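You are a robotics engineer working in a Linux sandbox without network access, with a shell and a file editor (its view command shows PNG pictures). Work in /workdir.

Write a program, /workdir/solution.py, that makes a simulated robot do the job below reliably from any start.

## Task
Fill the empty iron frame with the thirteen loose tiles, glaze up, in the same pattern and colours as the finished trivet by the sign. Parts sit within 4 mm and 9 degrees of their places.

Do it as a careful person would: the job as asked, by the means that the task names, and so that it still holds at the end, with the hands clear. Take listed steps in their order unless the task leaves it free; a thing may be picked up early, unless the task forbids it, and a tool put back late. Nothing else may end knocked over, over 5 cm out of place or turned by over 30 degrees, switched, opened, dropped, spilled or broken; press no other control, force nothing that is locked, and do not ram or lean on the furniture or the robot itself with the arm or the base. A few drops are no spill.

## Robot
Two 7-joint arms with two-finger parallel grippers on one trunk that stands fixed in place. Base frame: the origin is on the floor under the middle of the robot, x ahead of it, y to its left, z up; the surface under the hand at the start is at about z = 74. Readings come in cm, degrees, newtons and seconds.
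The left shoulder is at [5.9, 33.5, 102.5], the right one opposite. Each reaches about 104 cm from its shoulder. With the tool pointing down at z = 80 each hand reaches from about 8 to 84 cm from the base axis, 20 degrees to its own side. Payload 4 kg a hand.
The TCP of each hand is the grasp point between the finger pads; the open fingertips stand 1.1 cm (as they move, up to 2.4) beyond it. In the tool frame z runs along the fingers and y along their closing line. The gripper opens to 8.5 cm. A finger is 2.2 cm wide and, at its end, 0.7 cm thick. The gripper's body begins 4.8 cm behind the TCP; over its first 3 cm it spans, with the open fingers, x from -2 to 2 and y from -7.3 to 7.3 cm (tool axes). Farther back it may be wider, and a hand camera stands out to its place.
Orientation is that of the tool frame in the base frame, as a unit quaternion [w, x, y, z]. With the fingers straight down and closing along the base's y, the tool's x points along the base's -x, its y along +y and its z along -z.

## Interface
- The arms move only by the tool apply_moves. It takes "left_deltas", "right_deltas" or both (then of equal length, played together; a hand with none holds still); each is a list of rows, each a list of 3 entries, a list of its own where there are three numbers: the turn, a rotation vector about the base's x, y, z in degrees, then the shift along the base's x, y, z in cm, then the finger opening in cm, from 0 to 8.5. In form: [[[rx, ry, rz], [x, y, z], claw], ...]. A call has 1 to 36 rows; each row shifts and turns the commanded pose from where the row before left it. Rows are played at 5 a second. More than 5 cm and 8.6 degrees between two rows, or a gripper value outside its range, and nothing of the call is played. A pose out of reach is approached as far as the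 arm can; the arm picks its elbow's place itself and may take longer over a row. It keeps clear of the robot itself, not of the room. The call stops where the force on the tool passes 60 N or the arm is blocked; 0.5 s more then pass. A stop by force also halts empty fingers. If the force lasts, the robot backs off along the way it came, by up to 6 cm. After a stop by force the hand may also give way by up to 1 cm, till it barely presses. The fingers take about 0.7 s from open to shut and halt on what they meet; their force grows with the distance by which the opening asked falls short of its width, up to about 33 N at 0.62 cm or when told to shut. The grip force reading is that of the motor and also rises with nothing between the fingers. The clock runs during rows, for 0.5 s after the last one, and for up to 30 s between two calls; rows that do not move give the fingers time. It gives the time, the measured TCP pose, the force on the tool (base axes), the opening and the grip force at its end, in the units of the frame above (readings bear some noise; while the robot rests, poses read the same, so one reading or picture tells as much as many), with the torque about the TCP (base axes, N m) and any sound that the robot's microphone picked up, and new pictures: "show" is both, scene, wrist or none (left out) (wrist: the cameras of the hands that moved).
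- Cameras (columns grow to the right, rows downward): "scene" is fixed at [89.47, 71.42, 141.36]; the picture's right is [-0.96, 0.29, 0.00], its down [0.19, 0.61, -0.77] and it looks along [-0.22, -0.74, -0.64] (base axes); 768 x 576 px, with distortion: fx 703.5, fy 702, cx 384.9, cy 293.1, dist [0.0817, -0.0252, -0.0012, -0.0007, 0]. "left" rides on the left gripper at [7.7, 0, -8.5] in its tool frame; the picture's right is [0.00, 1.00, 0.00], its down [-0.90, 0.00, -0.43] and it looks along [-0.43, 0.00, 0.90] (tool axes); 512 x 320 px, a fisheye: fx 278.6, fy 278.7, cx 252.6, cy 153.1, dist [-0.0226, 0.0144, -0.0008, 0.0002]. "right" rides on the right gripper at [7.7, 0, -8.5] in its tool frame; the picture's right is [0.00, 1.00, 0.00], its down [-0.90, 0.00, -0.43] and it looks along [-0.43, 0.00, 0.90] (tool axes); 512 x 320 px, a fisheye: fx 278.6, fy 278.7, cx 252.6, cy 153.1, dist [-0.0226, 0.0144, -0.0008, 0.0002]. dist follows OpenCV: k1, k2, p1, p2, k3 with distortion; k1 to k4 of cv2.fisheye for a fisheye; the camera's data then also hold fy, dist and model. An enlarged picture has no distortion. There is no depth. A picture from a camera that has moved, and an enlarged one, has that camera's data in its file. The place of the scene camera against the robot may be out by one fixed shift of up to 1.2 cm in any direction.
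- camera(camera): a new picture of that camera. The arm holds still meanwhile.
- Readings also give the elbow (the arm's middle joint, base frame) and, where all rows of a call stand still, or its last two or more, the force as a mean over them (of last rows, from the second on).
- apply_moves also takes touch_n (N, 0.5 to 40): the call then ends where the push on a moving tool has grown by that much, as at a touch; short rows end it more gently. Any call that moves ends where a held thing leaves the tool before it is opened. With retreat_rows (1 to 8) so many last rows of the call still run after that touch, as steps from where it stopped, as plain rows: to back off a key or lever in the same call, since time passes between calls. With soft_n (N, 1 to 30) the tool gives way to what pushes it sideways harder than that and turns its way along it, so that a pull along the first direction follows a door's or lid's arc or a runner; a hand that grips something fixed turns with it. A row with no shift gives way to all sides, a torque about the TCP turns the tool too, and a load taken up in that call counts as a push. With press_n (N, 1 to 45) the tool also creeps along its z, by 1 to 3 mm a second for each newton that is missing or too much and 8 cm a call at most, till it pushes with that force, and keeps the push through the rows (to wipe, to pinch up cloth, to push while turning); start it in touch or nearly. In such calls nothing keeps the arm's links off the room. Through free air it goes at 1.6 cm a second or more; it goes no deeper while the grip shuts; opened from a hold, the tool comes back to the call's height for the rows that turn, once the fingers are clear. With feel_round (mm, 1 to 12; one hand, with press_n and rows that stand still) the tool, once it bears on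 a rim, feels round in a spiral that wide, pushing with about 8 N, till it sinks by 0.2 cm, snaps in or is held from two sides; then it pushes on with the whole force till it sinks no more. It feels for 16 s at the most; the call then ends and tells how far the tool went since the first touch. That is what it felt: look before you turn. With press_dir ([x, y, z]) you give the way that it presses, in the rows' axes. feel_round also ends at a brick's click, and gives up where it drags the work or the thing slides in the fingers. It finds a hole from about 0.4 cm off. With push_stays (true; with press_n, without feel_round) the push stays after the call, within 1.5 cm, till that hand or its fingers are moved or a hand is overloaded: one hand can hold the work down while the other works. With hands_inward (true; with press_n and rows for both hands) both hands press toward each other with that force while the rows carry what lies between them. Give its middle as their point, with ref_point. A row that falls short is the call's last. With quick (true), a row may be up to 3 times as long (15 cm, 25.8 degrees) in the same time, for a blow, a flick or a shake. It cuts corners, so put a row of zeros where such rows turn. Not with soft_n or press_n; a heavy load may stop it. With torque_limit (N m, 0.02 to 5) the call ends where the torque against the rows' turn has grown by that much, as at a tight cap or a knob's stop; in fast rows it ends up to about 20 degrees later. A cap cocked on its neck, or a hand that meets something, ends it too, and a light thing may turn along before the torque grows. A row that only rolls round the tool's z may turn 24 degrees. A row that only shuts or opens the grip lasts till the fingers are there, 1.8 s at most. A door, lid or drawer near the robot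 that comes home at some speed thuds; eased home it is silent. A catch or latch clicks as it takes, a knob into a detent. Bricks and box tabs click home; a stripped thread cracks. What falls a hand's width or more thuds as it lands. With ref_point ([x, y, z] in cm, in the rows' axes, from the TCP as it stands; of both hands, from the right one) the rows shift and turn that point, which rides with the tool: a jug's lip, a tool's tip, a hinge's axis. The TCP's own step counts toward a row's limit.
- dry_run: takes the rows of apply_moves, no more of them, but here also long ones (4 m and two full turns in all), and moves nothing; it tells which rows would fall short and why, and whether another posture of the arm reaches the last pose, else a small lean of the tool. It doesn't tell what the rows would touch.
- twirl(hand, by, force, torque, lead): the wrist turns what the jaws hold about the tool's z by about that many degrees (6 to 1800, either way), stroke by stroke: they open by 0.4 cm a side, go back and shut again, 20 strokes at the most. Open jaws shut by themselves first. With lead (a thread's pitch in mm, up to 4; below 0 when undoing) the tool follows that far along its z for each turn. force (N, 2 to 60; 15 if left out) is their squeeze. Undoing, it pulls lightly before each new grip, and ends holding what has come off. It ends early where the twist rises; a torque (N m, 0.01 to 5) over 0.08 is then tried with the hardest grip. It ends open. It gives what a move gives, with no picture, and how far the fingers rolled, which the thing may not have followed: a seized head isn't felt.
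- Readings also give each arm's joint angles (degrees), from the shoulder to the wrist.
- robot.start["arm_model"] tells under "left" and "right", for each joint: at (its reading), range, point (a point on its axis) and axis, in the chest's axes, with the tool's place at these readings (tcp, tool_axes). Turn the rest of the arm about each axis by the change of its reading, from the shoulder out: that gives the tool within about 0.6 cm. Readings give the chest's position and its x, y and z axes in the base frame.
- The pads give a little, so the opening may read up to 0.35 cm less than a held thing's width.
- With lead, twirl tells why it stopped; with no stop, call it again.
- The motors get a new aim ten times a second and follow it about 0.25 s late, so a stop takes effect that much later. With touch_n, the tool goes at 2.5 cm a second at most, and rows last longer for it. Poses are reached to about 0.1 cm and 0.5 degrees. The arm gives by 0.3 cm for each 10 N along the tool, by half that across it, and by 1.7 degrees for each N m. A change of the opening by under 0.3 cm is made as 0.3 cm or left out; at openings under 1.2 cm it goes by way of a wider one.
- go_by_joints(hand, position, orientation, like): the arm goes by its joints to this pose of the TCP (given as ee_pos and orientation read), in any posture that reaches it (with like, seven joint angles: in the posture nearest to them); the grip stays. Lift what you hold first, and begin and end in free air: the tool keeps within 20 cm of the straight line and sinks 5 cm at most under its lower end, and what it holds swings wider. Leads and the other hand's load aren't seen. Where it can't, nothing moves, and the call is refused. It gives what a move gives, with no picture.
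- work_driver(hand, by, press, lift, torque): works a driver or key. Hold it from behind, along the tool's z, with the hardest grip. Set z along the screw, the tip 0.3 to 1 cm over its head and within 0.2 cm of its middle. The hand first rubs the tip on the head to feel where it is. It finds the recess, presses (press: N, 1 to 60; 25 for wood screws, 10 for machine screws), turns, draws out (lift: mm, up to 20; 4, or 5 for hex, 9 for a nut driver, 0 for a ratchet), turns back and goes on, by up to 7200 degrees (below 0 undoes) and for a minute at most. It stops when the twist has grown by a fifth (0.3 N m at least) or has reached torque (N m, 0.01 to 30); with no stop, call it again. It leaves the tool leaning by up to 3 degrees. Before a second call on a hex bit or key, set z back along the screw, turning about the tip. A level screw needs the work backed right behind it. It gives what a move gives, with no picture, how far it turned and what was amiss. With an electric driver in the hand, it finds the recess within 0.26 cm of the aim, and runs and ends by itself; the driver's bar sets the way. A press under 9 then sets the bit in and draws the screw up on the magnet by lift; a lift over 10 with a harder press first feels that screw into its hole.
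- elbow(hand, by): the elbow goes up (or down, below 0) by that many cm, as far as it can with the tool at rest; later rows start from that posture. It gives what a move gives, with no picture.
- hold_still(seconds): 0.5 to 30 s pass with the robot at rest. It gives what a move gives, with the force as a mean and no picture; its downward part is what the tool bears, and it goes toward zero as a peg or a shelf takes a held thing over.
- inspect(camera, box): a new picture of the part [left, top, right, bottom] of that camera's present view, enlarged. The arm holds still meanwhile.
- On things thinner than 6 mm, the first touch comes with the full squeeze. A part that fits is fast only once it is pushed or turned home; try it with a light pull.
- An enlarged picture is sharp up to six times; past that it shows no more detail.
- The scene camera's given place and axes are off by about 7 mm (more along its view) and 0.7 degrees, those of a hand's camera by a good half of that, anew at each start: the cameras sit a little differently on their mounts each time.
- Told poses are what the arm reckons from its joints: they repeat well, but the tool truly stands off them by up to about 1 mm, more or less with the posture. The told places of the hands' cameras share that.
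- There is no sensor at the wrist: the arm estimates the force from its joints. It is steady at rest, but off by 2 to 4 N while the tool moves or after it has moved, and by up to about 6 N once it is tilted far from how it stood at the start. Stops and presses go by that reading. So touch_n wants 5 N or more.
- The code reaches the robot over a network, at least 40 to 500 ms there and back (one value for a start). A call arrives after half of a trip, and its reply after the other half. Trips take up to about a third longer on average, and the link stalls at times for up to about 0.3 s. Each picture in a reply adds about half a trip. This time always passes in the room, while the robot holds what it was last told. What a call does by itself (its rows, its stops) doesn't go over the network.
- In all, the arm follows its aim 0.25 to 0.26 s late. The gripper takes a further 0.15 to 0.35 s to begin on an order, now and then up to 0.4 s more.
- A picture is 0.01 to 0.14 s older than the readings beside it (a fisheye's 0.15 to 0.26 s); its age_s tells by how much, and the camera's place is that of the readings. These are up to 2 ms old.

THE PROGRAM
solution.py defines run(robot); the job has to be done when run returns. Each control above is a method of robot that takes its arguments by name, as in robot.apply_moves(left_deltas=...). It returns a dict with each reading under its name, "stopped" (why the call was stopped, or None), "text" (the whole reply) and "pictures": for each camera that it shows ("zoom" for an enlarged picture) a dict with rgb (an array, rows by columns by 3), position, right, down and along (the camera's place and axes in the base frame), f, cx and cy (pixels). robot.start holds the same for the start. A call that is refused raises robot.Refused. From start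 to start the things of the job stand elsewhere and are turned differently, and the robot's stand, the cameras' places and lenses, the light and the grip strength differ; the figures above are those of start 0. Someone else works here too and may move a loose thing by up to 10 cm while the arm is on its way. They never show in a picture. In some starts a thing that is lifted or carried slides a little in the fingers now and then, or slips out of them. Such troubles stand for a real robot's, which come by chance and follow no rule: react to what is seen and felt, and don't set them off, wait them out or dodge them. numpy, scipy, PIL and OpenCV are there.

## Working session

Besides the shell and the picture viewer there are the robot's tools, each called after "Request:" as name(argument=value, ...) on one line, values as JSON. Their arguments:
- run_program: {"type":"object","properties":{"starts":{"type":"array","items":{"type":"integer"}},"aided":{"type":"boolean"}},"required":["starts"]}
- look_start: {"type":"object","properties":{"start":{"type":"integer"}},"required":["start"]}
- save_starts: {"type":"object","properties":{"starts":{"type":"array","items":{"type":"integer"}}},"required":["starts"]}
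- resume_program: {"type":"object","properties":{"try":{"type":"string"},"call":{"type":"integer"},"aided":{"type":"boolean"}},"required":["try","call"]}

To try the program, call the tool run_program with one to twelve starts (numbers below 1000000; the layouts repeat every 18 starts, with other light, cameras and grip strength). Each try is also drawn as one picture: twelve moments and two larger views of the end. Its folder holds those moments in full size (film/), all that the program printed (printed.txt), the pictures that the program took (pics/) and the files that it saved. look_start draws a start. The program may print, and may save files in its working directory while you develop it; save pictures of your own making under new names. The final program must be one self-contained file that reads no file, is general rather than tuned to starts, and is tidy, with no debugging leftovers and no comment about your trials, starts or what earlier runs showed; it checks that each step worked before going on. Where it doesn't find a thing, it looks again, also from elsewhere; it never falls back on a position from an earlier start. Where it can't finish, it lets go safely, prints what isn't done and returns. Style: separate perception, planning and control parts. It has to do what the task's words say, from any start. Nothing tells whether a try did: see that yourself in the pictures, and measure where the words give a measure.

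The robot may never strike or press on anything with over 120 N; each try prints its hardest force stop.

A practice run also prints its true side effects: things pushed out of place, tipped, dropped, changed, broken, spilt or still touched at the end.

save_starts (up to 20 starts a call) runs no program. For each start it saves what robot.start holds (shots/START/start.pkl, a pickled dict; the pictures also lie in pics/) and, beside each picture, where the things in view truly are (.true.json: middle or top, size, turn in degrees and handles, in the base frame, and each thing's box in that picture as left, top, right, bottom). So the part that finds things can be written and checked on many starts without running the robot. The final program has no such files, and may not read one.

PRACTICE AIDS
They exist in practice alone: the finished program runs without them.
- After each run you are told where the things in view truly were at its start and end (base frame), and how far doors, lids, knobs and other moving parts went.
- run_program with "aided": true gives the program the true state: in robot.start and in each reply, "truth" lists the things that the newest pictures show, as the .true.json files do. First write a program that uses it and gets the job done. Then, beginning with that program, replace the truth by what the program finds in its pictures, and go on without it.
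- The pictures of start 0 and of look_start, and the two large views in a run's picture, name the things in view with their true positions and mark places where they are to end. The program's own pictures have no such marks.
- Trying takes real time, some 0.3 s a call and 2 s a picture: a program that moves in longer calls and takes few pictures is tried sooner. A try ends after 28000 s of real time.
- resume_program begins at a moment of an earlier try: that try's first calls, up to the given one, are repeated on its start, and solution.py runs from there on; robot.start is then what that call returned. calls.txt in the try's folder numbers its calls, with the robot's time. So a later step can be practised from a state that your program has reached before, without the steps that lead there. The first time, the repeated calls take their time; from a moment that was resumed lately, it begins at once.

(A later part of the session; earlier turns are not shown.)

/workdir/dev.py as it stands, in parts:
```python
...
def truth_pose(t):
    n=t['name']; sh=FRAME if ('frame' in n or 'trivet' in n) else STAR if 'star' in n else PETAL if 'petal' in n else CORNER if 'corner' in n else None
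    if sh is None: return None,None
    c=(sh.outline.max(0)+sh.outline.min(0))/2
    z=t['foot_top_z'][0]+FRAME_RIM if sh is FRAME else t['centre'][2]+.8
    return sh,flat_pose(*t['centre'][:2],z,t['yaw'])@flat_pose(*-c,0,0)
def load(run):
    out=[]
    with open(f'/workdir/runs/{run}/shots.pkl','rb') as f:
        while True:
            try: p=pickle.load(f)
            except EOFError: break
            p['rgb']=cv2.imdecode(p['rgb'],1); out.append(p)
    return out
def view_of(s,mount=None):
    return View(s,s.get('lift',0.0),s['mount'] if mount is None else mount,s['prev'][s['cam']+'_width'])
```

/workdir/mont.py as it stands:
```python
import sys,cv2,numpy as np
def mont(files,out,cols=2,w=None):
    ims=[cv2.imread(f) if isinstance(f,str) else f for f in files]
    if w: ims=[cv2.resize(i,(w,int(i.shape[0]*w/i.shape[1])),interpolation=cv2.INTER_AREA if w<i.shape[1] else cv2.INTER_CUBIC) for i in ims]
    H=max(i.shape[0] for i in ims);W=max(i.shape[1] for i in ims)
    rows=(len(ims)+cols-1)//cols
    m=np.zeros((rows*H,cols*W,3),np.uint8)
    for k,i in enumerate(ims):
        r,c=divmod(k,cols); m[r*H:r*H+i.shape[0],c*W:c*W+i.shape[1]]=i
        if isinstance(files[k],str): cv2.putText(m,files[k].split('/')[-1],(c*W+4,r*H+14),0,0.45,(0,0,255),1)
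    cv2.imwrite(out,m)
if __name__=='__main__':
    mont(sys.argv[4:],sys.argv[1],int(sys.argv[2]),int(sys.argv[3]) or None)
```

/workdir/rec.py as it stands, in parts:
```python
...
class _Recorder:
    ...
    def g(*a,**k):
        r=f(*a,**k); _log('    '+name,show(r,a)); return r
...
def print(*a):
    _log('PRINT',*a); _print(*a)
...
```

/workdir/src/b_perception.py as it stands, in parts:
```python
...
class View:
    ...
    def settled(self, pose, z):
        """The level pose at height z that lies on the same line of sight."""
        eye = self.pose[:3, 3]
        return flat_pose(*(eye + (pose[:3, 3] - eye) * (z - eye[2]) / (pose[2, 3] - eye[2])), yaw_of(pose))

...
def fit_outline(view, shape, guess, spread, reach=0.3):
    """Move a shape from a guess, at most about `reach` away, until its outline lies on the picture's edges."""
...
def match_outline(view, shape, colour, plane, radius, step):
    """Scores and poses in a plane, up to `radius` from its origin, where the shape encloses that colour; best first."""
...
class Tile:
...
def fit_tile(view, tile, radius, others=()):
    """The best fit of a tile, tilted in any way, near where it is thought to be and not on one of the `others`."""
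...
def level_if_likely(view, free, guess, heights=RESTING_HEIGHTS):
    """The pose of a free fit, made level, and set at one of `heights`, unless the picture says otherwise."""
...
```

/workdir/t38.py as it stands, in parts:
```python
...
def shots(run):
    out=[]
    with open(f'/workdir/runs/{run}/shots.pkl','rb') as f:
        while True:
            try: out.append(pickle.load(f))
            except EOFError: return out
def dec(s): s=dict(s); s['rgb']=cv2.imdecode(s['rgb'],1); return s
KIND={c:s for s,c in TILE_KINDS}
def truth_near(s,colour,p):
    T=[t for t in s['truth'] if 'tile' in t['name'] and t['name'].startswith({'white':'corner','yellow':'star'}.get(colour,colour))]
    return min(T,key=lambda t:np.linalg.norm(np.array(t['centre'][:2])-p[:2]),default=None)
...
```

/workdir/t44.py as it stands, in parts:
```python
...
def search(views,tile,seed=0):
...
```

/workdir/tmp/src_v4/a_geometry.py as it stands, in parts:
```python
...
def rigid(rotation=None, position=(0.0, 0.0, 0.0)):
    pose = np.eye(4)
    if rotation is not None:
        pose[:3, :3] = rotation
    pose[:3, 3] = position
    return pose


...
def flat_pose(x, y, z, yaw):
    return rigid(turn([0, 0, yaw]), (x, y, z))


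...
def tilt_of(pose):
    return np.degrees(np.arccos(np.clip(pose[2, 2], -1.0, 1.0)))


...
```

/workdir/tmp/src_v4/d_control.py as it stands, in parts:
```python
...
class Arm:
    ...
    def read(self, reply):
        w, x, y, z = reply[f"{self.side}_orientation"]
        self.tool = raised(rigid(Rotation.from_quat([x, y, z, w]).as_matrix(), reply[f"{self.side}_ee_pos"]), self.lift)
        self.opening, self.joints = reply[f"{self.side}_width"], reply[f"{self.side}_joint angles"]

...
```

```bash
cd /workdir && cat > t50.py <<'EOF'
from t38 import *
# held-tile cases
cases=[]
for run in sorted(r.split('/')[1] for r in glob.glob('runs/01[1-9]_*')):
    L=open(f'runs/{run}/log.txt').read().split('\n'); S=None
    for a,b in zip(L,L[1:]):
        m=re.search(r'picture (\d+) see_grip',a)
        r=m and re.search(r'locate_tile (\w+) \w+ (None|\(.*?\)) from \((.*?)\)(.*)',b)
        if not r: continue
        S=S or shots(run); k=int(m.group(1)); g=[float(x) for x in re.findall(r'-?\d+\.\d+',r.group(3))]
        res=None if r.group(2)=='None' else [float(x) for x in re.findall(r'-?\d+\.\d+',r.group(2))]
        t=truth_near(S[k],r.group(1),np.array(g))
        cases.append(dict(run=run,k=k,colour=r.group(1),guess=g,res=res,truth=t,shot=S[k],fits=r.group(4)))
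pickle.dump(cases,open('tmp/held.pkl','wb')); print(len(cases))
for i,c in enumerate(cases):
    t=c['truth']; g=np.array(c['guess']); r=c['res']
    if r is None or t is None or t['tilt']>0.5 or abs(r[2]-g[2])>.01 or np.hypot(*(r[:2]-g[:2]))>.2 or r[4]>0:
        tp=t and truth_pose(t)[1]
        print(i,c['run'][4:],c['k'],c['colour'],'fit-guess',r and (r-g).round(2)[:4],'t',r and r[4],'| truth-guess',t and (tp[:3,3]-g[:3]).round(2),t and t['tilt'],c['fits'][:42])
EOF
python3 t50.py
```

```text
354
6 start19 105 blue fit-guess [0.13 0.24 0.   0.2 ] t 0.0 | truth-guess [ 0.13  0.09 -0.06] 0  1.00/1.00 1.00/1.00 0.59/0.79 1.00/1.00 1
7 start19 110 blue fit-guess [-0.01 -0.06  0.   -0.6 ] t 0.0 | truth-guess [-0.08 -0.08 -0.06] 1  0.96/1.00 0.96/1.00 0.64/0.89 0.96/1.00 0
8 start19 159 green fit-guess [0.05 0.15 0.   0.3 ] t 0.0 | truth-guess [ 0.09 -0.02 -0.1 ] 1  0.96/1.00 0.96/1.00 0.64/1.00 0.96/1.00 0
9 start19 164 green fit-guess [0.07 0.11 0.   0.6 ] t 0.0 | truth-guess [ 0.13 -0.01 -0.  ] 1  1.00/1.00 1.00/1.00 0.39/0.82 1.00/1.00 1
12 start20 78 white fit-guess [ 0.67 -0.01 -0.32 -2.7 ] t 50.5 | truth-guess [0.15 0.03 0.03] 1  0.79/0.59 0.68/0.64 0.85/0.59 0.79/0.59 0
13 start20 79 white fit-guess [ 0.33  0.06 -0.49 -4.  ] t 62.4 | truth-guess [ 0.15  0.07 -0.03] 0  0.77/0.60 0.77/0.60 0.77/0.60 0.97/0.59 0
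14 start20 139 white fit-guess [0.12 0.08 0.   0.6 ] t 0.0 | truth-guess [-0.08 -0.03 -0.27] 4  0.97/0.60 0.97/0.60 0.83/0.60 0.83/0.60
15 start21 28 white fit-guess [0.   0.11 0.   0.3 ] t 0.0 | truth-guess [0.06 0.01 0.01] 1  0.94/0.59 0.94/0.59 0.94/0.59 0.97/0.59
18 start21 61 white fit-guess [ 0.02 -0.05  0.   -0.7 ] t 0.0 | truth-guess [ 0.03 -0.01 -0.05] 1  0.91/1.00 0.91/1.00 0.98/1.00 0.97/1.00
20 start21 73 white fit-guess [-0.03  0.1   0.    0.4 ] t 0.0 | truth-guess [-0.02  0.05  0.06] 1  0.94/0.59 0.94/0.59 0.91/0.59 0.91/0.59
23 start21 89 yellow fit-guess [-0.01 -0.15 -0.28  0.1 ] t 0.0 | truth-guess [-0.03 -0.08 -0.23] 4  1.00/1.00 1.00/1.00 0.91/1.00
25 start21 111 blue fit-guess [ 0.13  0.06  0.   -0.1 ] t 0.0 | truth-guess [ 0.14 -0.05  0.04] 1  0.93/1.00 0.93/1.00 0.48/0.89 0.93/1.00 0
27 start24 22 white fit-guess [-0.05 -0.13  0.    0.4 ] t 0.0 | truth-guess [ 0.08 -0.04 -0.2 ] 1  0.91/1.00 0.91/1.00 0.88/1.00 0.88/1.00
28 start24 30 white fit-guess [ 0.07 -0.01  0.    0.  ] t 0.0 | truth-guess [ 0.06 -0.09 -0.02] 1  0.97/0.59 0.97/0.59 0.97/0.59 0.97/0.59
31 start24 84 blue fit-guess [ 0.02 -0.08  0.   -0.1 ] t 0.0 | truth-guess [ 0.25 -0.09  0.02] 1  0.96/1.00 0.96/1.00 0.61/1.00 0.96/1.00 0
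34 start26 30 white fit-guess [ 0.08 -0.08  0.25 -0.4 ] t 0.0 | truth-guess [-0.05  0.05  0.07] 0  1.00/0.59 0.64/0.72 0.97/0.59 0.97/0.59
35 start26 60 white fit-guess [-0.09 -0.07  0.22 -0.1 ] t 0.0 | truth-guess [-0.2   0.01  0.11] 0  0.91/1.00 0.91/1.00 0.90/1.00 0.90/1.00
36 start26 65 white fit-guess [-0.09  0.22  0.    0.5 ] t 0.0 | truth-guess [-0.1  -0.02  0.01] 0  0.82/0.59 0.82/0.59 0.82/0.59 0.63/0.60 0
41 start26 136 blue fit-guess [ 0.   -0.09  0.    0.1 ] t 0.0 | truth-guess [ 0.03 -0.02 -0.04] 1  1.00/1.00 1.00/1.00 0.29/1.00 1.00/1.00 1
42 start26 141 blue fit-guess [ 0.04 -0.09  0.   -0.3 ] t 0.0 | truth-guess [-0.02  0.08 -0.01] 1  1.00/1.00 1.00/1.00 0.39/0.82 1.00/1.00 1
43 start26 146 green fit-guess [ 0.03 -0.1   0.    0.1 ] t 0.0 | truth-guess [-0.01 -0.04  0.01] 1  1.00/1.00 1.00/1.00 0.50/1.00 1.00/1.00 1
45 start29 23 white fit-guess [-0.2  -0.03 -0.3   0.7 ] t 0.0 | truth-guess [ 0.06  0.03 -0.02] 2  0.97/0.62 0.97/0.62 0.89/0.62 0.89/0.62
47 start29 39 white fit-guess [ 0.1  -0.03  0.   -0.2 ] t 0.0 | truth-guess [-0.1   0.08 -0.06] 1  0.85/0.59 0.55/0.57 0.85/0.59 0.85/0.59
48 start29 43 white fit-guess [0.   0.18 0.25 0.3 ] t 0.0 | truth-guess [-0.11  0.02  0.05] 0  0.85/0.57 0.97/0.59 0.85/0.59 0.88/0.59
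49 start29 48 yellow fit-guess [ 0.08  0.    0.   -0.1 ] t 0.0 | truth-guess [-0.09 -0.03 -0.04] 1  1.00/1.00 0.50/0.94 1.00/1.00 1.00/1.00 1
50 start29 53 blue fit-guess [ 0.2  -0.07  0.   -0.1 ] t 0.0 | truth-guess [-0.02 -0.05 -0.04] 0  0.96/1.00 0.96/1.00 0.68/1.00 0.96/1.00 0
51 start29 85 green fit-guess [-0.17 -0.3   0.   -1.1 ] t 0.0 | truth-guess [-0.03 -0.22 -0.1 ] 2  1.00/1.00 1.00/1.00 0.93/1.00 0.89/1.00
52 start31 17 white fit-guess [-0.07 -0.04  0.   -0.2 ] t 0.0 | truth-guess [-0.06  0.01  0.14] 1  1.00/0.59 1.00/0.59 1.00/0.60 1.00/0.60
54 start31 32 white fit-guess [0.36 0.   0.   0.1 ] t 0.0 | truth-guess [-0.09  0.   -0.3 ] 1  1.00/0.59 1.00/0.59 0.97/0.59 0.97/0.59
55 start31 40 white fit-guess [0.14 0.29 0.   0.  ] t 0.0 | truth-guess [-0.04  0.19 -0.07] 0  0.91/0.59 0.91/0.59 0.94/0.59 0.82/0.59
56 start31 45 white fit-guess [ 0.14  0.25  0.   -0.1 ] t 0.0 | truth-guess [-0.04  0.11 -0.  ] 1  0.95/1.00 0.95/1.00 0.97/1.00 0.95/1.00
57 start31 50 yellow fit-guess [-0.06 -0.02  0.   -0.4 ] t 0.0 | truth-guess [-0.09  0.01 -0.  ] 1  1.00/1.00 0.38/1.00 1.00/1.00 1.00/1.00 1
59 start31 68 blue fit-guess [ 0.05  0.09  0.   -0.3 ] t 0.0 | truth-guess [-0.11  0.04 -0.01] 1  0.96/1.00 0.96/1.00 0.79/1.00 0.96/1.00 0
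60 start31 73 blue fit-guess [ 0.19 -0.09  0.   -0.5 ] t 0.0 | truth-guess [ 0.1  -0.26  0.04] 0  1.00/1.00 1.00/1.00 0.56/0.96 1.00/1.00 1
62 start31 111 green fit-guess [0.05 0.22 0.   0.4 ] t 0.0 | truth-guess [-0.07  0.08 -0.09] 0  1.00/1.00 1.00/1.00 0.43/1.00 1.00/1.00 1
65 start33 26 white fit-guess [ 0.06 -0.06  0.   -0.3 ] t 0.0 | truth-guess [ 0.17 -0.03 -0.  ] 1  1.00/0.60 1.00/0.60 0.94/0.60 0.94/0.60
66 start33 69 white fit-guess [ 0.14  0.17  0.   -0.1 ] t 0.0 | truth-guess [-0.1   0.04 -0.26] 1  0.88/1.00 0.88/1.00 0.91/1.00 0.91/1.00
67 start33 91 white fit-guess [ 0.07  0.17  0.   -0.1 ] t 0.0 | truth-guess [-0.03  0.17 -0.13] 1  0.97/0.59 0.97/0.59 0.97/0.59 0.97/0.59
70 start33 193 yellow fit-guess None t None | truth-guess [0.38 0.15 0.71] 179  1.00/1.00 0.40/0.94 0.69/1.00 1.00/1.00 0
73 start100 28 white fit-guess [ 0.07  0.06  0.   -0.4 ] t 0.0 | truth-guess [0.12 0.02 0.11] 1  0.95/1.00 0.98/1.00 1.00/1.00 0.98/1.00
76 start100 48 yellow fit-guess [ 0.2  -0.01  0.    0.1 ] t 0.0 | truth-guess [ 0.14  0.04 -0.08] 1  1.00/1.00 0.34/1.00 1.00/1.00 1.00/1.00 1
78 start100 58 blue fit-guess [-0.01  0.05  0.   -0.2 ] t 0.0 | truth-guess [0.04 0.03 0.01] 1  1.00/1.00 1.00/1.00 0.44/0.96 1.00/1.00 1
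83 start100 85 green fit-guess [ 0.04 -0.03  0.    0.  ] t 0.0 | truth-guess [ 0.02 -0.   -0.1 ] 1  1.00/1.00 1.00/1.00 1.00/1.00 1.00/1.00
87 start101 31 white fit-guess [ 0.2  -0.07  0.    0.2 ] t 0.0 | truth-guess [ 0.13  0.04 -0.14] 0  0.91/1.00 0.91/1.00 0.91/1.00 0.91/1.00
88 start101 34 white fit-guess [0.01 0.08 0.   0.4 ] t 0.0 | truth-guess [-0.02  0.02 -0.05] 1  0.88/0.59 0.71/0.59 0.94/0.59 0.88/0.59
89 start101 38 white fit-guess [-0.05  0.27  0.25 -0.1 ] t 0.0 | truth-guess [-0.    0.03  0.06] 0  0.97/0.59 0.97/0.59 0.85/0.59 0.85/0.59
92 start101 58 blue fit-guess [ 0.  -0.1  0.   0.2] t 0.0 | truth-guess [-0.09  0.03 -0.09] 1  0.86/1.00 0.89/1.00 0.82/1.00 0.96/1.00 0
93 start101 63 blue fit-guess [ 0.06  0.08  0.   -0.3 ] t 0.0 | truth-guess [0.03 0.17 0.04] 1  1.00/1.00 1.00/1.00 0.36/0.79 1.00/1.00 1
95 start101 73 green fit-guess [-0.03 -0.12  0.    0.3 ] t 0.0 | truth-guess [-0.06  0.   -0.01] 1  0.89/1.00 0.89/1.00 0.67/0.96 0.82/1.00 0
99 start102 21 white fit-guess [ 0.15 -0.15  0.    0.4 ] t 0.0 | truth-guess [ 0.04 -0.07 -0.1 ] 0  1.00/0.60 1.00/0.60 1.00/0.60 0.97/0.60
100 start102 26 white fit-guess [ 0.08 -0.09  0.   -0.1 ] t 0.0 | truth-guess [-0.   -0.01 -0.07] 1  0.91/0.59 0.88/0.59 0.91/0.59 0.91/0.59
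101 start102 31 white fit-guess [-0.07  0.22  0.   -0.4 ] t 0.0 | truth-guess [-0.08  0.06 -0.1 ] 1  0.95/1.00 0.95/1.00 0.95/1.00 0.95/1.00
102 start102 36 white fit-guess [ 0.02  0.22  0.   -0.4 ] t 0.0 | truth-guess [-0.08  0.15  0.08] 1  0.98/1.00 0.98/1.00 0.98/1.00 0.98/1.00
104 start102 43 yellow fit-guess [ 0.02 -0.11  0.   -0.6 ] t 0.0 | truth-guess [-0.05 -0.06 -0.1 ] 1  1.00/1.00 0.34/1.00 1.00/1.00 1.00/1.00 1
105 start102 48 blue fit-guess [-0.06 -0.23  0.    0.3 ] t 0.0 | truth-guess [-0.   -0.12  0.03] 1  1.00/1.00 1.00/1.00 0.48/0.82 1.00/1.00 1
107 start102 58 blue fit-guess [-0.05  0.18  0.    0.3 ] t 0.0 | truth-guess [-0.1  -0.01 -0.09] 1  0.96/1.00 0.96/1.00 0.96/1.00 0.96/1.00 0
109 start102 68 green fit-guess [ 0.08  0.23  0.   -0.4 ] t 0.0 | truth-guess [ 0.09  0.1  -0.01] 0  0.96/1.00 1.00/1.00 0.25/1.00 0.96/1.00 0
110 start102 73 green fit-guess [ 0.03  0.24  0.   -0.3 ] t 0.0 | truth-guess [-0.06  0.11 -0.06] 0  0.89/1.00 0.89/1.00 0.45/0.71 0.89/1.00 0
111 start102 78 green fit-guess [0.02 0.25 0.   0.1 ] t 0.0 | truth-guess [-0.05  0.11  0.08] 0  0.96/1.00 0.96/1.00 0.96/1.00 0.96/1.00
112 start102 83 green fit-guess [ 0.04 -0.29  0.    0.  ] t 0.0 | truth-guess [ 0.12 -0.23 -0.03] 0  1.00/1.00 1.00/1.00 0.39/0.82 1.00/1.00 1
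116 start103 40 white fit-guess [ 0.01  0.09  0.   -0.1 ] t 0.0 | truth-guess [-0.07  0.09 -0.  ] 1  0.98/1.00 0.98/1.00 0.97/1.00 0.97/1.00
123 start103 75 green fit-guess [0.04 0.2  0.   0.  ] t 0.0 | truth-guess [-0.07  0.17 -0.08] 0  1.00/1.00 1.00/1.00 0.25/0.71 1.00/1.00 1
125 start103 85 green fit-guess [-0.03 -0.09  0.    0.  ] t 0.0 | truth-guess [ 0.1  -0.07  0.1 ] 1  1.00/1.00 1.00/1.00 0.50/0.79 1.00/1.00 1
126 start104 20 white fit-guess [-0.02  0.07  0.   -0.9 ] t 0.0 | truth-guess [-0.    0.05  0.  ] 1  0.97/0.59 1.00/0.59 1.00/0.59 1.00/0.59
129 start104 33 white fit-guess [-0.1   0.13  0.   -0.4 ] t 0.0 | truth-guess [-0.05  0.06  0.07] 1  0.82/0.59 0.94/0.59 0.97/0.59 0.97/0.59
130 start104 37 white fit-guess [-0.18  0.05  0.   -0.5 ] t 0.0 | truth-guess [-0.18 -0.01  0.03] 1  0.95/1.00 0.95/1.00 0.86/1.00 0.95/1.00
132 start104 47 blue fit-guess [-0.04  0.09  0.   -0.3 ] t 0.0 | truth-guess [-0.06  0.01  0.03] 1  1.00/1.00 1.00/1.00 0.57/0.82 1.00/1.00 1
135 start104 58 blue fit-guess [ 0.   -0.05  0.   -0.9 ] t 0.0 | truth-guess [-0.08  0.   -0.05] 2  1.00/1.00 1.00/1.00 0.68/1.00 0.96/1.00 0
137 start104 71 blue fit-guess [ 0.03 -0.05  0.   -0.1 ] t 0.0 | truth-guess [-0.13 -0.02 -0.05] 1  0.96/1.00 0.96/1.00 0.50/0.86 0.96/1.00 0
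138 start104 76 green fit-guess [ 0.02 -0.06  0.   -0.3 ] t 0.0 | truth-guess [-0.1  -0.01  0.01] 1  0.93/1.00 0.93/1.00 0.48/0.89 0.89/1.00 0
141 start104 91 green fit-guess [-0.06  0.11  0.   -0.1 ] t 0.0 | truth-guess [-0.02 -0.02  0.06] 1  1.00/1.00 1.00/1.00 0.45/0.79 1.00/1.00 1
143 start105 23 white fit-guess [0.   0.12 0.   0.3 ] t 0.0 | truth-guess [ 0.13 -0.06 -0.  ] 1  1.00/0.59 1.00/0.59 1.00/0.59 0.97/0.59
147 start105 40 yellow fit-guess [0.02 0.07 0.   0.2 ] t 0.0 | truth-guess [ 0.05 -0.08 -0.14] 1  1.00/1.00 1.00/1.00 1.00/1.00 1.00/1.00
148 start105 45 blue fit-guess [ 0.07  0.04  0.   -0.1 ] t 0.0 | truth-guess [ 0.13 -0.14 -0.09] 1  0.96/1.00 1.00/1.00 0.48/0.89 0.96/1.00 0
150 start105 55 blue fit-guess [-0.15  0.16  0.    0.3 ] t 0.0 | truth-guess [ 0.   -0.    0.03] 1  0.96/1.00 0.96/1.00 0.96/1.00 0.96/1.00 0
151 start105 60 blue fit-guess [-0.06 -0.2   0.    0.2 ] t 0.0 | truth-guess [-0.   -0.09  0.08] 0  1.00/1.00 1.00/1.00 1.00/1.00 1.00/1.00
154 start105 75 green fit-guess [-0.06  0.13  0.    0.  ] t 0.0 | truth-guess [ 0.04  0.02 -0.05] 1  0.86/1.00 0.86/1.00 0.46/1.00 0.86/1.00 0
155 start105 80 green fit-guess [-0.19  0.21  0.   -0.2 ] t 0.0 | truth-guess [-0.01  0.06 -0.02] 1  1.00/1.00 1.00/1.00 0.50/0.79 1.00/1.00 1
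157 start106 25 white fit-guess [ 0.21 -0.05  0.    0.2 ] t 0.0 | truth-guess [0.26 0.06 0.04] 1  0.98/1.00 0.98/1.00 1.00/1.00 0.98/1.00
167 start106 77 green fit-guess [-0.19 -0.17  0.    0.1 ] t 0.0 | truth-guess [-0.14 -0.02  0.01] 0  1.00/1.00 1.00/1.00 0.40/0.89 1.00/1.00 1
168 start106 82 green fit-guess [ 0.04 -0.29  0.    1.1 ] t 0.0 | truth-guess [ 0.08 -0.2   0.1 ] 0  1.00/1.00 1.00/1.00 0.50/0.79 1.00/1.00 1
170 start106 92 green fit-guess [-0.06 -0.01  0.   -0.2 ] t 0.0 | truth-guess [-0.03 -0.21  0.01] 1  0.96/1.00 0.96/1.00 0.48/0.75 0.96/1.00 0
175 start107 38 yellow fit-guess [ 0.04  0.06  0.   -0.2 ] t 0.0 | truth-guess [ 0.12 -0.1  -0.  ] 1  1.00/1.00 0.31/1.00 1.00/1.00 1.00/1.00 1
176 start107 43 blue fit-guess [-0.12  0.07  0.    0.2 ] t 0.0 | truth-guess [-0.02  0.03 -0.02] 1  1.00/1.00 1.00/1.00 1.00/1.00 1.00/1.00
177 start107 48 blue fit-guess [ 0.29 -0.08  0.   -0.6 ] t 0.0 | truth-guess [ 0.12 -0.05 -0.01] 0  1.00/1.00 1.00/1.00 0.73/0.93 1.00/1.00 1
181 start107 68 green fit-guess [ 0.11  0.11  0.   -0.2 ] t 0.0 | truth-guess [0.03 0.07 0.03] 1  1.00/1.00 1.00/1.00 0.39/1.00 1.00/1.00 1
186 start108 27 white fit-guess [ 0.    0.08  0.   -0.1 ] t 0.0 | truth-guess [0.15 0.08 0.01] 1  0.97/0.59 0.91/0.60 0.91/0.59 0.91/0.59
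187 start108 32 white fit-guess [ 0.05  0.05  0.   -0.2 ] t 0.0 | truth-guess [ 0.14 -0.   -0.04] 1  0.98/1.00 0.98/1.00 1.00/1.00 1.00/1.00
189 start108 42 blue fit-guess [-0.03 -0.2   0.    0.1 ] t 0.0 | truth-guess [-0.03 -0.16  0.02] 0  1.00/1.00 1.00/1.00 1.00/1.00 1.00/1.00
190 start108 47 blue fit-guess [ 0.04  0.12  0.   -0.8 ] t 0.0 | truth-guess [ 0.17  0.07 -0.1 ] 1  0.96/1.00 0.96/1.00 0.50/1.00 0.96/1.00 0
191 start108 52 blue fit-guess [-0.07  0.    0.    0.3 ] t 0.0 | truth-guess [ 0.08 -0.02  0.08] 1  0.89/1.00 0.89/1.00 0.73/0.79 0.89/1.00 0
192 start108 57 blue fit-guess [-0.04 -0.02  0.    0.2 ] t 0.0 | truth-guess [ 0.1   0.05 -0.02] 1  0.96/1.00 0.96/1.00 0.74/0.96 0.96/1.00 0
193 start108 62 green fit-guess [-0.07 -0.09  0.   -0.4 ] t 0.0 | truth-guess [ 0.09 -0.06  0.01] 1  1.00/1.00 1.00/1.00 0.43/1.00 1.00/1.00 1
195 start108 72 green fit-guess [  0.61  -0.16   0.49 354.4 ] t 47.8 | truth-guess [ 0.27 -0.05 -0.09] 0  0.82/1.00 0.82/1.00 0.39/1.00 0.82/1.00 0
196 start108 73 green fit-guess [ 0.66  0.    0.56 -5.7 ] t 47.9 | truth-guess [ 0.19  0.01 -0.04] 0  0.82/1.00 0.82/1.00 0.82/1.00 0.88/0.89 0
201 start109 28 white fit-guess [ 0.1  -0.02  0.    0.4 ] t 0.0 | truth-guess [-0.09  0.07 -0.02] 1  0.91/0.59 0.91/0.59 0.94/0.59 0.97/0.59
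203 start109 36 yellow fit-guess [-0.04  0.09  0.    0.2 ] t 0.0 | truth-guess [-0.06 -0.01 -0.04] 1  1.00/1.00 1.00/1.00 1.00/1.00 1.00/1.00
205 start109 45 blue fit-guess [-0.02  0.25  0.    0.2 ] t 0.0 | truth-guess [ 0.02  0.12 -0.08] 0  0.82/1.00 1.00/1.00 0.70/0.82 1.00/1.00 1
206 start109 50 blue fit-guess [-0.05  0.04  0.    0.2 ] t 0.0 | truth-guess [-0.05 -0.01 -0.01] 1  1.00/1.00 1.00/1.00 0.43/0.75 1.00/1.00 1
207 start109 55 blue fit-guess [-0.06 -0.04  0.    0.2 ] t 0.0 | truth-guess [-0.13 -0.    0.01] 1  0.96/1.00 0.96/1.00 0.96/1.00 0.96/1.00 0
214 start110 22 white fit-guess [ 0.05 -0.04  0.   -0.3 ] t 0.0 | truth-guess [ 0.09 -0.04 -0.17] 1  0.91/1.00 0.91/1.00 0.86/1.00 0.88/1.00
218 start110 42 blue fit-guess [-0.09  0.02  0.   -0.8 ] t 0.0 | truth-guess [ 0.    0.03 -0.05] 1  1.00/1.00 1.00/1.00 0.43/1.00 1.00/1.00 1
222 start110 62 green fit-guess [0.17 0.04 0.   0.5 ] t 0.0 | truth-guess [-0.04  0.06 -0.1 ] 1  1.00/1.00 1.00/1.00 0.52/0.82 1.00/1.00 1
223 start110 67 green fit-guess [ 0.04  0.11  0.   -0.5 ] t 0.0 | truth-guess [-0.14  0.12  0.04] 1  0.96/1.00 0.96/1.00 0.39/1.00 0.96/1.00 0
224 start110 72 green fit-guess [0.09 0.21 0.   0.5 ] t 0.0 | truth-guess [0.02 0.22 0.01] 1  0.89/1.00 0.89/1.00 0.47/0.68 0.89/1.00 0
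226 start111 17 white fit-guess [-0.01  0.02  0.   -0.1 ] t 0.0 | truth-guess [ 0.03 -0.02  0.08] 1  1.00/0.62 1.00/0.62 0.97/0.62 1.00/0.62
230 start111 34 white fit-guess [ 0.13 -0.13 -0.18 -0.4 ] t 4.8 | truth-guess [ 0.02  0.07 -0.11] 4  0.97/1.00 0.97/1.00 0.74/1.00 0.74/1.00
231 start111 37 yellow fit-guess [ 0.01 -0.03  0.    0.  ] t 0.0 | truth-guess [-0.19  0.08 -0.11] 1  1.00/1.00 1.00/1.00 1.00/1.00 1.00/1.00
232 start111 41 yellow fit-guess [0.01 0.03 0.   0.  ] t 0.0 | truth-guess [-0.05  0.17  0.04] 1  1.00/1.00 1.00/1.00 1.00/1.00 1.00/1.00 1
235 start111 56 blue fit-guess [0.   0.03 0.   0.2 ] t 0.0 | truth-guess [-0.01  0.15  0.01] 1  0.96/1.00 0.96/1.00 0.54/1.00 0.96/1.00 0
236 start111 61 blue fit-guess [-0.05  0.08  0.   -0.1 ] t 0.0 | truth-guess [0.02 0.01 0.03] 1  1.00/1.00 1.00/1.00 0.52/0.96 1.00/1.00 1
238 start111 71 green fit-guess [ 0.13 -0.04  0.   -1.  ] t 0.0 | truth-guess [0.05 0.08 0.02] 1  0.82/1.00 0.82/1.00 0.35/0.93 0.82/1.00 0
240 start111 81 green fit-guess [ 0.   -0.01  0.   -0.2 ] t 0.0 | truth-guess [-0.12  0.16  0.02] 1  0.86/1.00 0.86/1.00 0.28/0.89 0.86/1.00 0
241 start112 55 white fit-guess [ 0.08  0.11  0.   -0.3 ] t 0.0 | truth-guess [ 0.04  0.04 -0.22] 1  0.95/1.00 0.95/1.00 0.93/1.00 0.93/1.00
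243 start112 69 white fit-guess [ 0.01  0.15  0.   -0.1 ] t 0.0 | truth-guess [-0.08  0.05  0.04] 1  0.93/1.00 0.93/1.00 0.95/1.00 0.97/1.00
244 start112 74 white fit-guess [ 0.06 -0.07  0.   -0.6 ] t 0.0 | truth-guess [ 0.07  0.01 -0.03] 1  0.97/1.00 0.97/1.00 0.95/1.00 0.95/1.00
245 start112 77 white fit-guess [-0.04  0.    0.    0.2 ] t 0.0 | truth-guess [-0.02  0.02 -0.02] 1  0.88/0.59 0.39/0.53 0.88/0.59 0.88/0.59
250 start112 101 blue fit-guess [-0.04  0.2   0.   -0.2 ] t 0.0 | truth-guess [-0.12  0.03 -0.02] 1  1.00/1.00 1.00/1.00 0.43/0.75 1.00/1.00 1
251 start112 106 blue fit-guess [ 0.23  0.1   0.   -0.7 ] t 0.0 | truth-guess [ 0.12 -0.05 -0.  ] 0  0.96/1.00 0.96/1.00 0.46/1.00 0.96/1.00 0
252 start112 111 green fit-guess [ 0.09  0.26  0.   -0.4 ] t 0.0 | truth-guess [-0.07  0.08 -0.07] 0  0.86/1.00 0.86/1.00 0.86/1.00 0.86/1.00
253 start112 116 green fit-guess [-0.08  0.25  0.   -0.4 ] t 0.0 | truth-guess [-0.24  0.1  -0.11] 0  0.89/1.00 0.89/1.00 0.46/1.00 0.89/1.00 0
254 start112 121 green fit-guess [0.05 0.15 0.   0.2 ] t 0.0 | truth-guess [-0.09  0.04 -0.04] 1  0.86/1.00 0.86/1.00 0.32/0.89 0.86/1.00 0
255 start112 126 green fit-guess [-0.03 -0.04  0.   -0.5 ] t 0.0 | truth-guess [-0.01  0.    0.06] 1  1.00/1.00 1.00/1.00 0.43/0.82 1.00/1.00 1
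257 start113 38 white fit-guess [-0.34  0.1  -0.59  0.7 ] t 0.0 | truth-guess [-0.15 -0.02 -0.09] 4  0.94/0.59 0.84/0.55 0.70/0.52 0.73/0.52
259 start113 61 white fit-guess [0.11 0.16 0.   0.4 ] t 0.0 | truth-guess [-0.05  0.09 -0.01] 1  0.94/0.59 0.94/0.59 0.91/0.59 0.97/0.59
260 start113 75 white fit-guess [ 0.28 -0.12  0.   -0.4 ] t 0.0 | truth-guess [ 0.09 -0.09 -0.08] 1  0.95/1.00 0.95/1.00 0.88/1.00 0.88/1.00
265 start113 103 blue fit-guess [0.06 0.05 0.   0.1 ] t 0.0 | truth-guess [-0.08  0.03 -0.04] 1  1.00/1.00 1.00/1.00 0.78/0.82 0.96/1.00 1
267 start113 108 white fit-guess [-0.03 -0.03  0.    0.2 ] t 0.0 | truth-guess [-0.    0.    0.02] 1  0.91/0.59 0.88/0.59 0.85/0.59 0.91/0.59
269 start113 117 blue fit-guess [-0.07  0.   -0.06 -0.4 ] t 1.5 | truth-guess [-0.05  0.03 -0.  ] 0  0.86/1.00 0.86/1.00 0.64/1.00 0.64/1.00
271 start113 135 green fit-guess [-0.03  0.06 -0.2   0.  ] t 3.8 | truth-guess [-0.14  0.02 -0.26] 4  0.89/1.00 0.89/1.00 0.41/0.96 0.75/1.00 0
273 start113 145 green fit-guess [0.1  0.07 0.   0.1 ] t 0.0 | truth-guess [-0.05  0.03 -0.03] 1  1.00/1.00 1.00/1.00 0.54/0.86 1.00/1.00 1
276 start114 27 white fit-guess [ 0.08 -0.53  0.48  0.1 ] t 0.0 | truth-guess [-0.02  0.14 -0.09] 3  0.89/0.62 0.89/0.62 0.81/0.62 0.78/0.62
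277 start114 28 white fit-guess [-0.08  0.    0.42 -1.3 ] t 0.0 | truth-guess [-0.81 -0.13 -0.38] 7  0.82/0.59 0.91/0.59 0.88/0.55 0.79/0.59
278 start114 44 white fit-guess [ 0.1   0.08 -0.33 -0.1 ] t 4.8 | truth-guess [-0.16 -0.08 -0.3 ] 5  0.93/1.00 0.93/1.00 0.67/1.00 0.76/1.00
280 start114 57 white fit-guess [0.  0.1 0.  0. ] t 0.0 | truth-guess [-0.12 -0.09  0.03] 1  0.95/1.00 0.95/1.00 0.95/1.00 0.93/1.00
282 start114 67 blue fit-guess [-0.05  0.05  0.   -0.1 ] t 0.0 | truth-guess [-0.02  0.04 -0.05] 1  1.00/1.00 1.00/1.00 0.54/1.00 1.00/1.00 1
284 start114 77 blue fit-guess [ 0.01  0.07  0.   -0.2 ] t 0.0 | truth-guess [-0.11 -0.09 -0.04] 1  0.96/1.00 0.96/1.00 0.96/1.00 0.96/1.00 0
286 start114 87 green fit-guess [ 0.13  0.17  0.   -0.7 ] t 0.0 | truth-guess [-0.05  0.04 -0.01] 0  0.96/1.00 0.96/1.00 0.43/0.82 0.96/1.00 0
287 start114 92 green fit-guess [ 0.09  0.16  0.   -0.1 ] t 0.0 | truth-guess [-0.08 -0.06 -0.  ] 1  0.86/1.00 0.86/1.00 0.39/1.00 0.86/1.00 0
289 start114 102 green fit-guess [-0.07 -0.08  0.    0.4 ] t 0.0 | truth-guess [0.   0.01 0.04] 1  1.00/1.00 1.00/1.00 0.41/0.79 1.00/1.00 1
291 start115 22 white fit-guess [-0.08 -0.01  0.   -0.1 ] t 0.0 | truth-guess [-0.07  0.01 -0.02] 1  0.88/0.59 0.88/0.59 0.91/0.59 0.91/0.59
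292 start115 27 white fit-guess [ 0.3  0.   0.  -0.6] t 0.0 | truth-guess [ 0.14  0.07 -0.04] 0  0.98/1.00 0.98/1.00 1.00/1.00 1.00/1.00
297 start115 83 blue fit-guess [0.1  0.17 0.   0.2 ] t 0.0 | truth-guess [-0.07  0.16  0.02] 1  1.00/1.00 1.00/1.00 0.64/0.79 1.00/1.00 1
298 start115 88 blue fit-guess [-0.12  0.07  0.   -1.  ] t 0.0 | truth-guess [-0.06  0.07 -0.09] 1  1.00/1.00 1.00/1.00 0.65/0.82 1.00/1.00 1
299 start115 93 green fit-guess [-0.11  0.09  0.    0.  ] t 0.0 | truth-guess [-0.03  0.11  0.03] 1  0.96/1.00 0.96/1.00 0.38/0.86 0.96/1.00 0
300 start115 98 green fit-guess [ 0.13 -0.04  0.   -0.1 ] t 0.0 | truth-guess [ 0.06 -0.01 -0.03] 1  1.00/1.00 0.52/0.89 0.39/0.82 1.00/1.00 1
301 start115 103 green fit-guess [-0.04  0.07  0.    0.  ] t 0.0 | truth-guess [-0.05  0.12  0.07] 1  0.93/1.00 0.93/1.00 0.64/1.00 0.89/1.00 0
302 start115 108 green fit-guess [0.13 0.08 0.   0.  ] t 0.0 | truth-guess [ 0.    0.08 -0.02] 1  1.00/1.00 1.00/1.00 1.00/1.00 1.00/1.00
307 start116 45 yellow fit-guess [ 0.26  0.29  0.   -0.3 ] t 0.0 | truth-guess [ 0.23  0.17 -0.1 ] 0  1.00/1.00 1.00/1.00 1.00/1.00 1.00/1.00
308 start116 62 yellow fit-guess [-0.13 -0.11  0.    0.5 ] t 0.0 | truth-guess [ 0.    0.05 -0.04] 1  1.00/1.00 1.00/1.00 1.00/1.00 1.00/1.00 1
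309 start116 67 blue fit-guess [ 0.06 -0.04  0.    0.1 ] t 0.0 | truth-guess [ 0.14  0.09 -0.09] 1  0.96/1.00 0.96/1.00 0.57/1.00 0.96/1.00 0
310 start116 72 blue fit-guess [ 0.05 -0.2   0.    0.1 ] t 0.0 | truth-guess [ 0.2   0.01 -0.09] 0  1.00/1.00 1.00/1.00 0.39/1.00 1.00/1.00 1
311 start116 77 blue fit-guess [ 0.06  0.11  0.   -0.5 ] t 0.0 | truth-guess [0.02 0.09 0.04] 1  1.00/1.00 1.00/1.00 0.57/0.82 1.00/1.00 1
313 start116 87 green fit-guess [ 0.   0.2  0.  -0.1] t 0.0 | truth-guess [ 0.01  0.12 -0.03] 1  1.00/1.00 1.00/1.00 0.45/0.79 1.00/1.00 1
315 start116 97 green fit-guess [ 0.04 -0.16  0.    0.  ] t 0.0 | truth-guess [ 0.16 -0.04  0.02] 1  0.93/1.00 0.93/1.00 0.43/1.00 0.93/1.00 0
318 start117 22 white fit-guess [ 0.02 -0.08  0.   -0.1 ] t 0.0 | truth-guess [-0.19  0.01  0.02] 4  0.93/1.00 0.93/1.00 0.88/1.00 0.84/1.00
321 start117 37 yellow fit-guess [ 0.06 -0.11  0.    0.  ] t 0.0 | truth-guess [-0.07 -0.05 -0.08] 1  1.00/1.00 0.38/1.00 1.00/1.00 1.00/1.00 1
322 start117 56 blue fit-guess [-0.11  0.24  0.   -0.2 ] t 0.0 | truth-guess [ 0.01  0.01 -0.02] 0  1.00/1.00 1.00/1.00 0.57/0.75 1.00/1.00 1
324 start117 81 green fit-guess [-0.09  0.14  0.   -0.2 ] t 0.0 | truth-guess [0.04 0.02 0.09] 1  1.00/1.00 1.00/1.00 0.43/1.00 1.00/1.00 1
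325 start117 86 green fit-guess [-0.13  0.14  0.   -0.1 ] t 0.0 | truth-guess [-0.11  0.06 -0.04] 1  1.00/1.00 1.00/1.00 1.00/1.00 1.00/1.00
334 start118 78 blue fit-guess [-0.04  0.09  0.   -0.6 ] t 0.0 | truth-guess [ 0.08  0.03 -0.06] 1  0.96/1.00 0.96/1.00 0.73/0.79 0.96/1.00 0
335 start118 83 blue fit-guess [-0.09 -0.01  0.   -0.5 ] t 0.0 | truth-guess [ 0.06 -0.04  0.07] 1  0.96/1.00 0.96/1.00 0.42/0.86 0.96/1.00 0
340 start119 18 white fit-guess [-0.03 -0.02  0.   -0.4 ] t 0.0 | truth-guess [-0.04  0.02 -0.03] 1  0.97/0.59 0.97/0.59 0.94/0.59 0.94/0.59
341 start119 31 white fit-guess [-0.17  0.12  0.    0.  ] t 0.0 | truth-guess [-0.03 -0.02  0.03] 0  0.98/1.00 0.98/1.00 0.98/1.00 0.98/1.00
343 start119 39 white fit-guess [ 0.01 -0.05  0.    0.4 ] t 0.0 | truth-guess [-0.01  0.01  0.03] 1  0.85/0.59 0.53/0.62 0.82/0.59 0.85/0.59
346 start119 53 blue fit-guess [ 0.03 -0.08  0.   -0.5 ] t 0.0 | truth-guess [ 0.08 -0.01  0.02] 1  0.96/1.00 0.96/1.00 0.46/1.00 0.96/1.00 0
348 start119 63 blue fit-guess [-0.09  0.03  0.    0.1 ] t 0.0 | truth-guess [ 0.03 -0.11 -0.01] 1  1.00/1.00 1.00/1.00 0.57/0.82 1.00/1.00 1
349 start119 68 blue fit-guess [-0.18  0.09  0.    0.3 ] t 0.0 | truth-guess [-0.03  0.07 -0.02] 0  1.00/1.00 1.00/1.00 0.59/0.79 1.00/1.00 1
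352 start119 83 green fit-guess [-0.1  -0.09  0.    0.  ] t 0.0 | truth-guess [-0.06  0.02  0.03] 1  1.00/1.00 0.77/0.93 0.39/1.00 1.00/1.00 1
```

```bash
cd /workdir && cat > t51.py <<'EOF'
from t38 import *
cases=pickle.load(open('tmp/held.pkl','rb')); par=int(sys.argv[1]); out={}
for i,c in enumerate(cases):
    t=c['truth']
    if i%2!=par or t is None or t['tilt']>20 or c['guess'][4]>2: continue
    v=view_of(dec(c['shot'])); g=c['guess']; sh=KIND[c['colour']]; G=flat_pose(*g[:4]); tile=Tile(sh,c['colour'],G); R={}
    f=fit_tile(v,tile,0.7); R['free']=f.pose,f.support
    R['now']=level_if_likely(v,f,G,[g[2]]),f.support
    def slide(p,z):
        eye=v.pose[:3,3]; return rigid(p[:3,:3],eye+(p[:3,3]-eye)*(z-eye[2])/(p[2,3]-eye[2]))
    R['slid']=slide(f.pose,g[2]),f.support
    R['slidlevel']=v.settled(f.pose,g[2]),f.support
    guesses=[G]+[p for col in sorted({tile.colour,'white'}) for _,p in match_outline(v,sh,col,G,0.7,0.1)[:1]]
    for nm,sp in (('z.02t1',(1,1,.02,1,1,10)),('z.05t1',(1,1,.05,1,1,10)),('z.02t.3',(1,1,.02,.3,.3,10)),('z.01t3',(1,1,.01,3,3,10)),('z.05t3',(1,1,.05,3,3,10))):
        b=max((fit_outline(v,sh,p,sp) for p in guesses),key=lambda f:f.support); R[nm]=b.pose,b.support
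    out[i]=dict(R=R,seen=f.seen,truth=truth_pose(t)[1],tilt=t['tilt'],key=(c['run'],c['shot']['cam']),sh=sh.name,G=G)
pickle.dump(out,open(f'tmp/h{par}.pkl','wb'))
EOF
cat > t52.py <<'EOF'
from dev import *
D={}; [D.update(pickle.load(open(f'tmp/h{k}.pkl','rb'))) for k in (0,1)]
bias=collections.defaultdict(list)
for d in D.values(): bias[d['key']].append(d['R']['now'][0][:3,3]-d['truth'][:3,3])
for name,sel in (('corner part',lambda d:d['seen']<.75 and d['tilt']<3),('corner full',lambda d:d['sh']=='corner' and d['seen']>=.75 and d['tilt']<3),('other',lambda d:d['sh']!='corner' and d['tilt']<3),('tilted',lambda d:d['tilt']>=3)):
    S=[d for d in D.values() if sel(d)]; print(name,len(S))
    for m in S[0]['R']:
        e=np.array([np.linalg.norm((d['R'][m][0][:3,3]-d['truth'][:3,3]-np.median(bias[d['key']],axis=0))[:2]) for d in S])
        tl=np.array([abs(tilt_of(d['R'][m][0])-d['tilt']) for d in S]); su=np.array([d['R'][m][1] for d in S])
        print('  %-10s xy mean %.3f p90 %.2f max %.2f | tilt mean %.1f max %.1f | support min %.2f mean %.2f'%(m,e.mean(),np.percentile(e,90),e.max(),tl.mean(),tl.max(),su.min(),su.mean()))
EOF
(OMP_NUM_THREADS=1 python3 t51.py 0 & OMP_NUM_THREADS=1 python3 t51.py 1; wait); python3 t52.py
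```

```text
corner part 78
  free       xy mean 0.104 p90 0.23 max 0.50 | tilt mean 3.5 max 62.4 | support min 0.76 mean 0.94
  now        xy mean 0.063 p90 0.13 max 0.30 | tilt mean 1.8 max 62.4 | support min 0.76 mean 0.94
  slid       xy mean 0.087 p90 0.21 max 0.35 | tilt mean 3.5 max 62.4 | support min 0.76 mean 0.94
  slidlevel  xy mean 0.087 p90 0.21 max 0.35 | tilt mean 0.3 max 2.0 | support min 0.76 mean 0.94
  z.02t1     xy mean 0.067 p90 0.11 max 0.53 | tilt mean 0.6 max 2.7 | support min 0.79 mean 0.93
  z.05t1     xy mean 0.067 p90 0.11 max 0.53 | tilt mean 0.5 max 2.3 | support min 0.79 mean 0.94
  z.02t.3    xy mean 0.067 p90 0.12 max 0.53 | tilt mean 0.4 max 2.0 | support min 0.71 mean 0.92
  z.01t3     xy mean 0.071 p90 0.13 max 0.52 | tilt mean 1.0 max 4.6 | support min 0.79 mean 0.93
  z.05t3     xy mean 0.071 p90 0.13 max 0.53 | tilt mean 0.9 max 4.1 | support min 0.79 mean 0.94
corner full 51
  free       xy mean 0.055 p90 0.09 max 0.12 | tilt mean 1.2 max 12.8 | support min 0.88 mean 0.94
  now        xy mean 0.053 p90 0.09 max 0.14 | tilt mean 0.3 max 1.0 | support min 0.88 mean 0.94
  slid       xy mean 0.057 p90 0.10 max 0.14 | tilt mean 1.2 max 12.8 | support min 0.88 mean 0.94
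  slidlevel  xy mean 0.057 p90 0.10 max 0.14 | tilt mean 0.3 max 1.0 | support min 0.88 mean 0.94
  z.02t1     xy mean 0.052 p90 0.09 max 0.13 | tilt mean 0.9 max 1.8 | support min 0.79 mean 0.94
  z.05t1     xy mean 0.052 p90 0.09 max 0.12 | tilt mean 0.5 max 1.3 | support min 0.81 mean 0.94
  z.02t.3    xy mean 0.051 p90 0.09 max 0.13 | tilt mean 0.4 max 0.9 | support min 0.66 mean 0.91
  z.01t3     xy mean 0.055 p90 0.10 max 0.13 | tilt mean 2.1 max 7.6 | support min 0.78 mean 0.93
  z.05t3     xy mean 0.053 p90 0.09 max 0.13 | tilt mean 1.4 max 6.3 | support min 0.86 mean 0.94
other 215
  free       xy mean 0.055 p90 0.09 max 0.56 | tilt mean 0.6 max 23.4 | support min 0.82 mean 0.97
  now        xy mean 0.049 p90 0.09 max 0.15 | tilt mean 0.4 max 2.0 | support min 0.82 mean 0.97
  slid       xy mean 0.051 p90 0.09 max 0.33 | tilt mean 0.6 max 23.4 | support min 0.82 mean 0.97
  slidlevel  xy mean 0.051 p90 0.09 max 0.33 | tilt mean 0.4 max 2.0 | support min 0.82 mean 0.97
  z.02t1     xy mean 0.046 p90 0.08 max 0.14 | tilt mean 0.5 max 1.6 | support min 0.81 mean 0.97
  z.05t1     xy mean 0.045 p90 0.08 max 0.14 | tilt mean 0.4 max 1.1 | support min 0.82 mean 0.97
  z.02t.3    xy mean 0.046 p90 0.08 max 0.14 | tilt mean 0.4 max 1.9 | support min 0.62 mean 0.97
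  z.01t3     xy mean 0.048 p90 0.08 max 0.17 | tilt mean 0.6 max 4.0 | support min 0.81 mean 0.97
  z.05t3     xy mean 0.046 p90 0.08 max 0.14 | tilt mean 0.5 max 4.5 | support min 0.82 mean 0.97
tilted 8
  free       xy mean 0.072 p90 0.11 max 0.14 | tilt mean 0.3 max 0.8 | support min 0.89 mean 0.94
  now        xy mean 0.179 p90 0.40 max 0.58 | tilt mean 2.9 max 7.0 | support min 0.89 mean 0.94
  slid       xy mean 0.168 p90 0.32 max 0.34 | tilt mean 0.3 max 0.8 | support min 0.89 mean 0.94
  slidlevel  xy mean 0.168 p90 0.32 max 0.34 | tilt mean 4.4 max 7.0 | support min 0.89 mean 0.94
  z.02t1     xy mean 0.152 p90 0.27 max 0.29 | tilt mean 2.0 max 3.5 | support min 0.64 mean 0.79
  z.05t1     xy mean 0.140 p90 0.30 max 0.32 | tilt mean 1.8 max 3.8 | support min 0.69 mean 0.86
  z.02t.3    xy mean 0.173 p90 0.33 max 0.40 | tilt mean 4.3 max 7.0 | support min 0.57 mean 0.72
  z.01t3     xy mean 0.135 p90 0.27 max 0.29 | tilt mean 1.3 max 2.2 | support min 0.82 mean 0.87
  z.05t3     xy mean 0.138 p90 0.28 max 0.39 | tilt mean 1.0 max 2.7 | support min 0.82 mean 0.88
```

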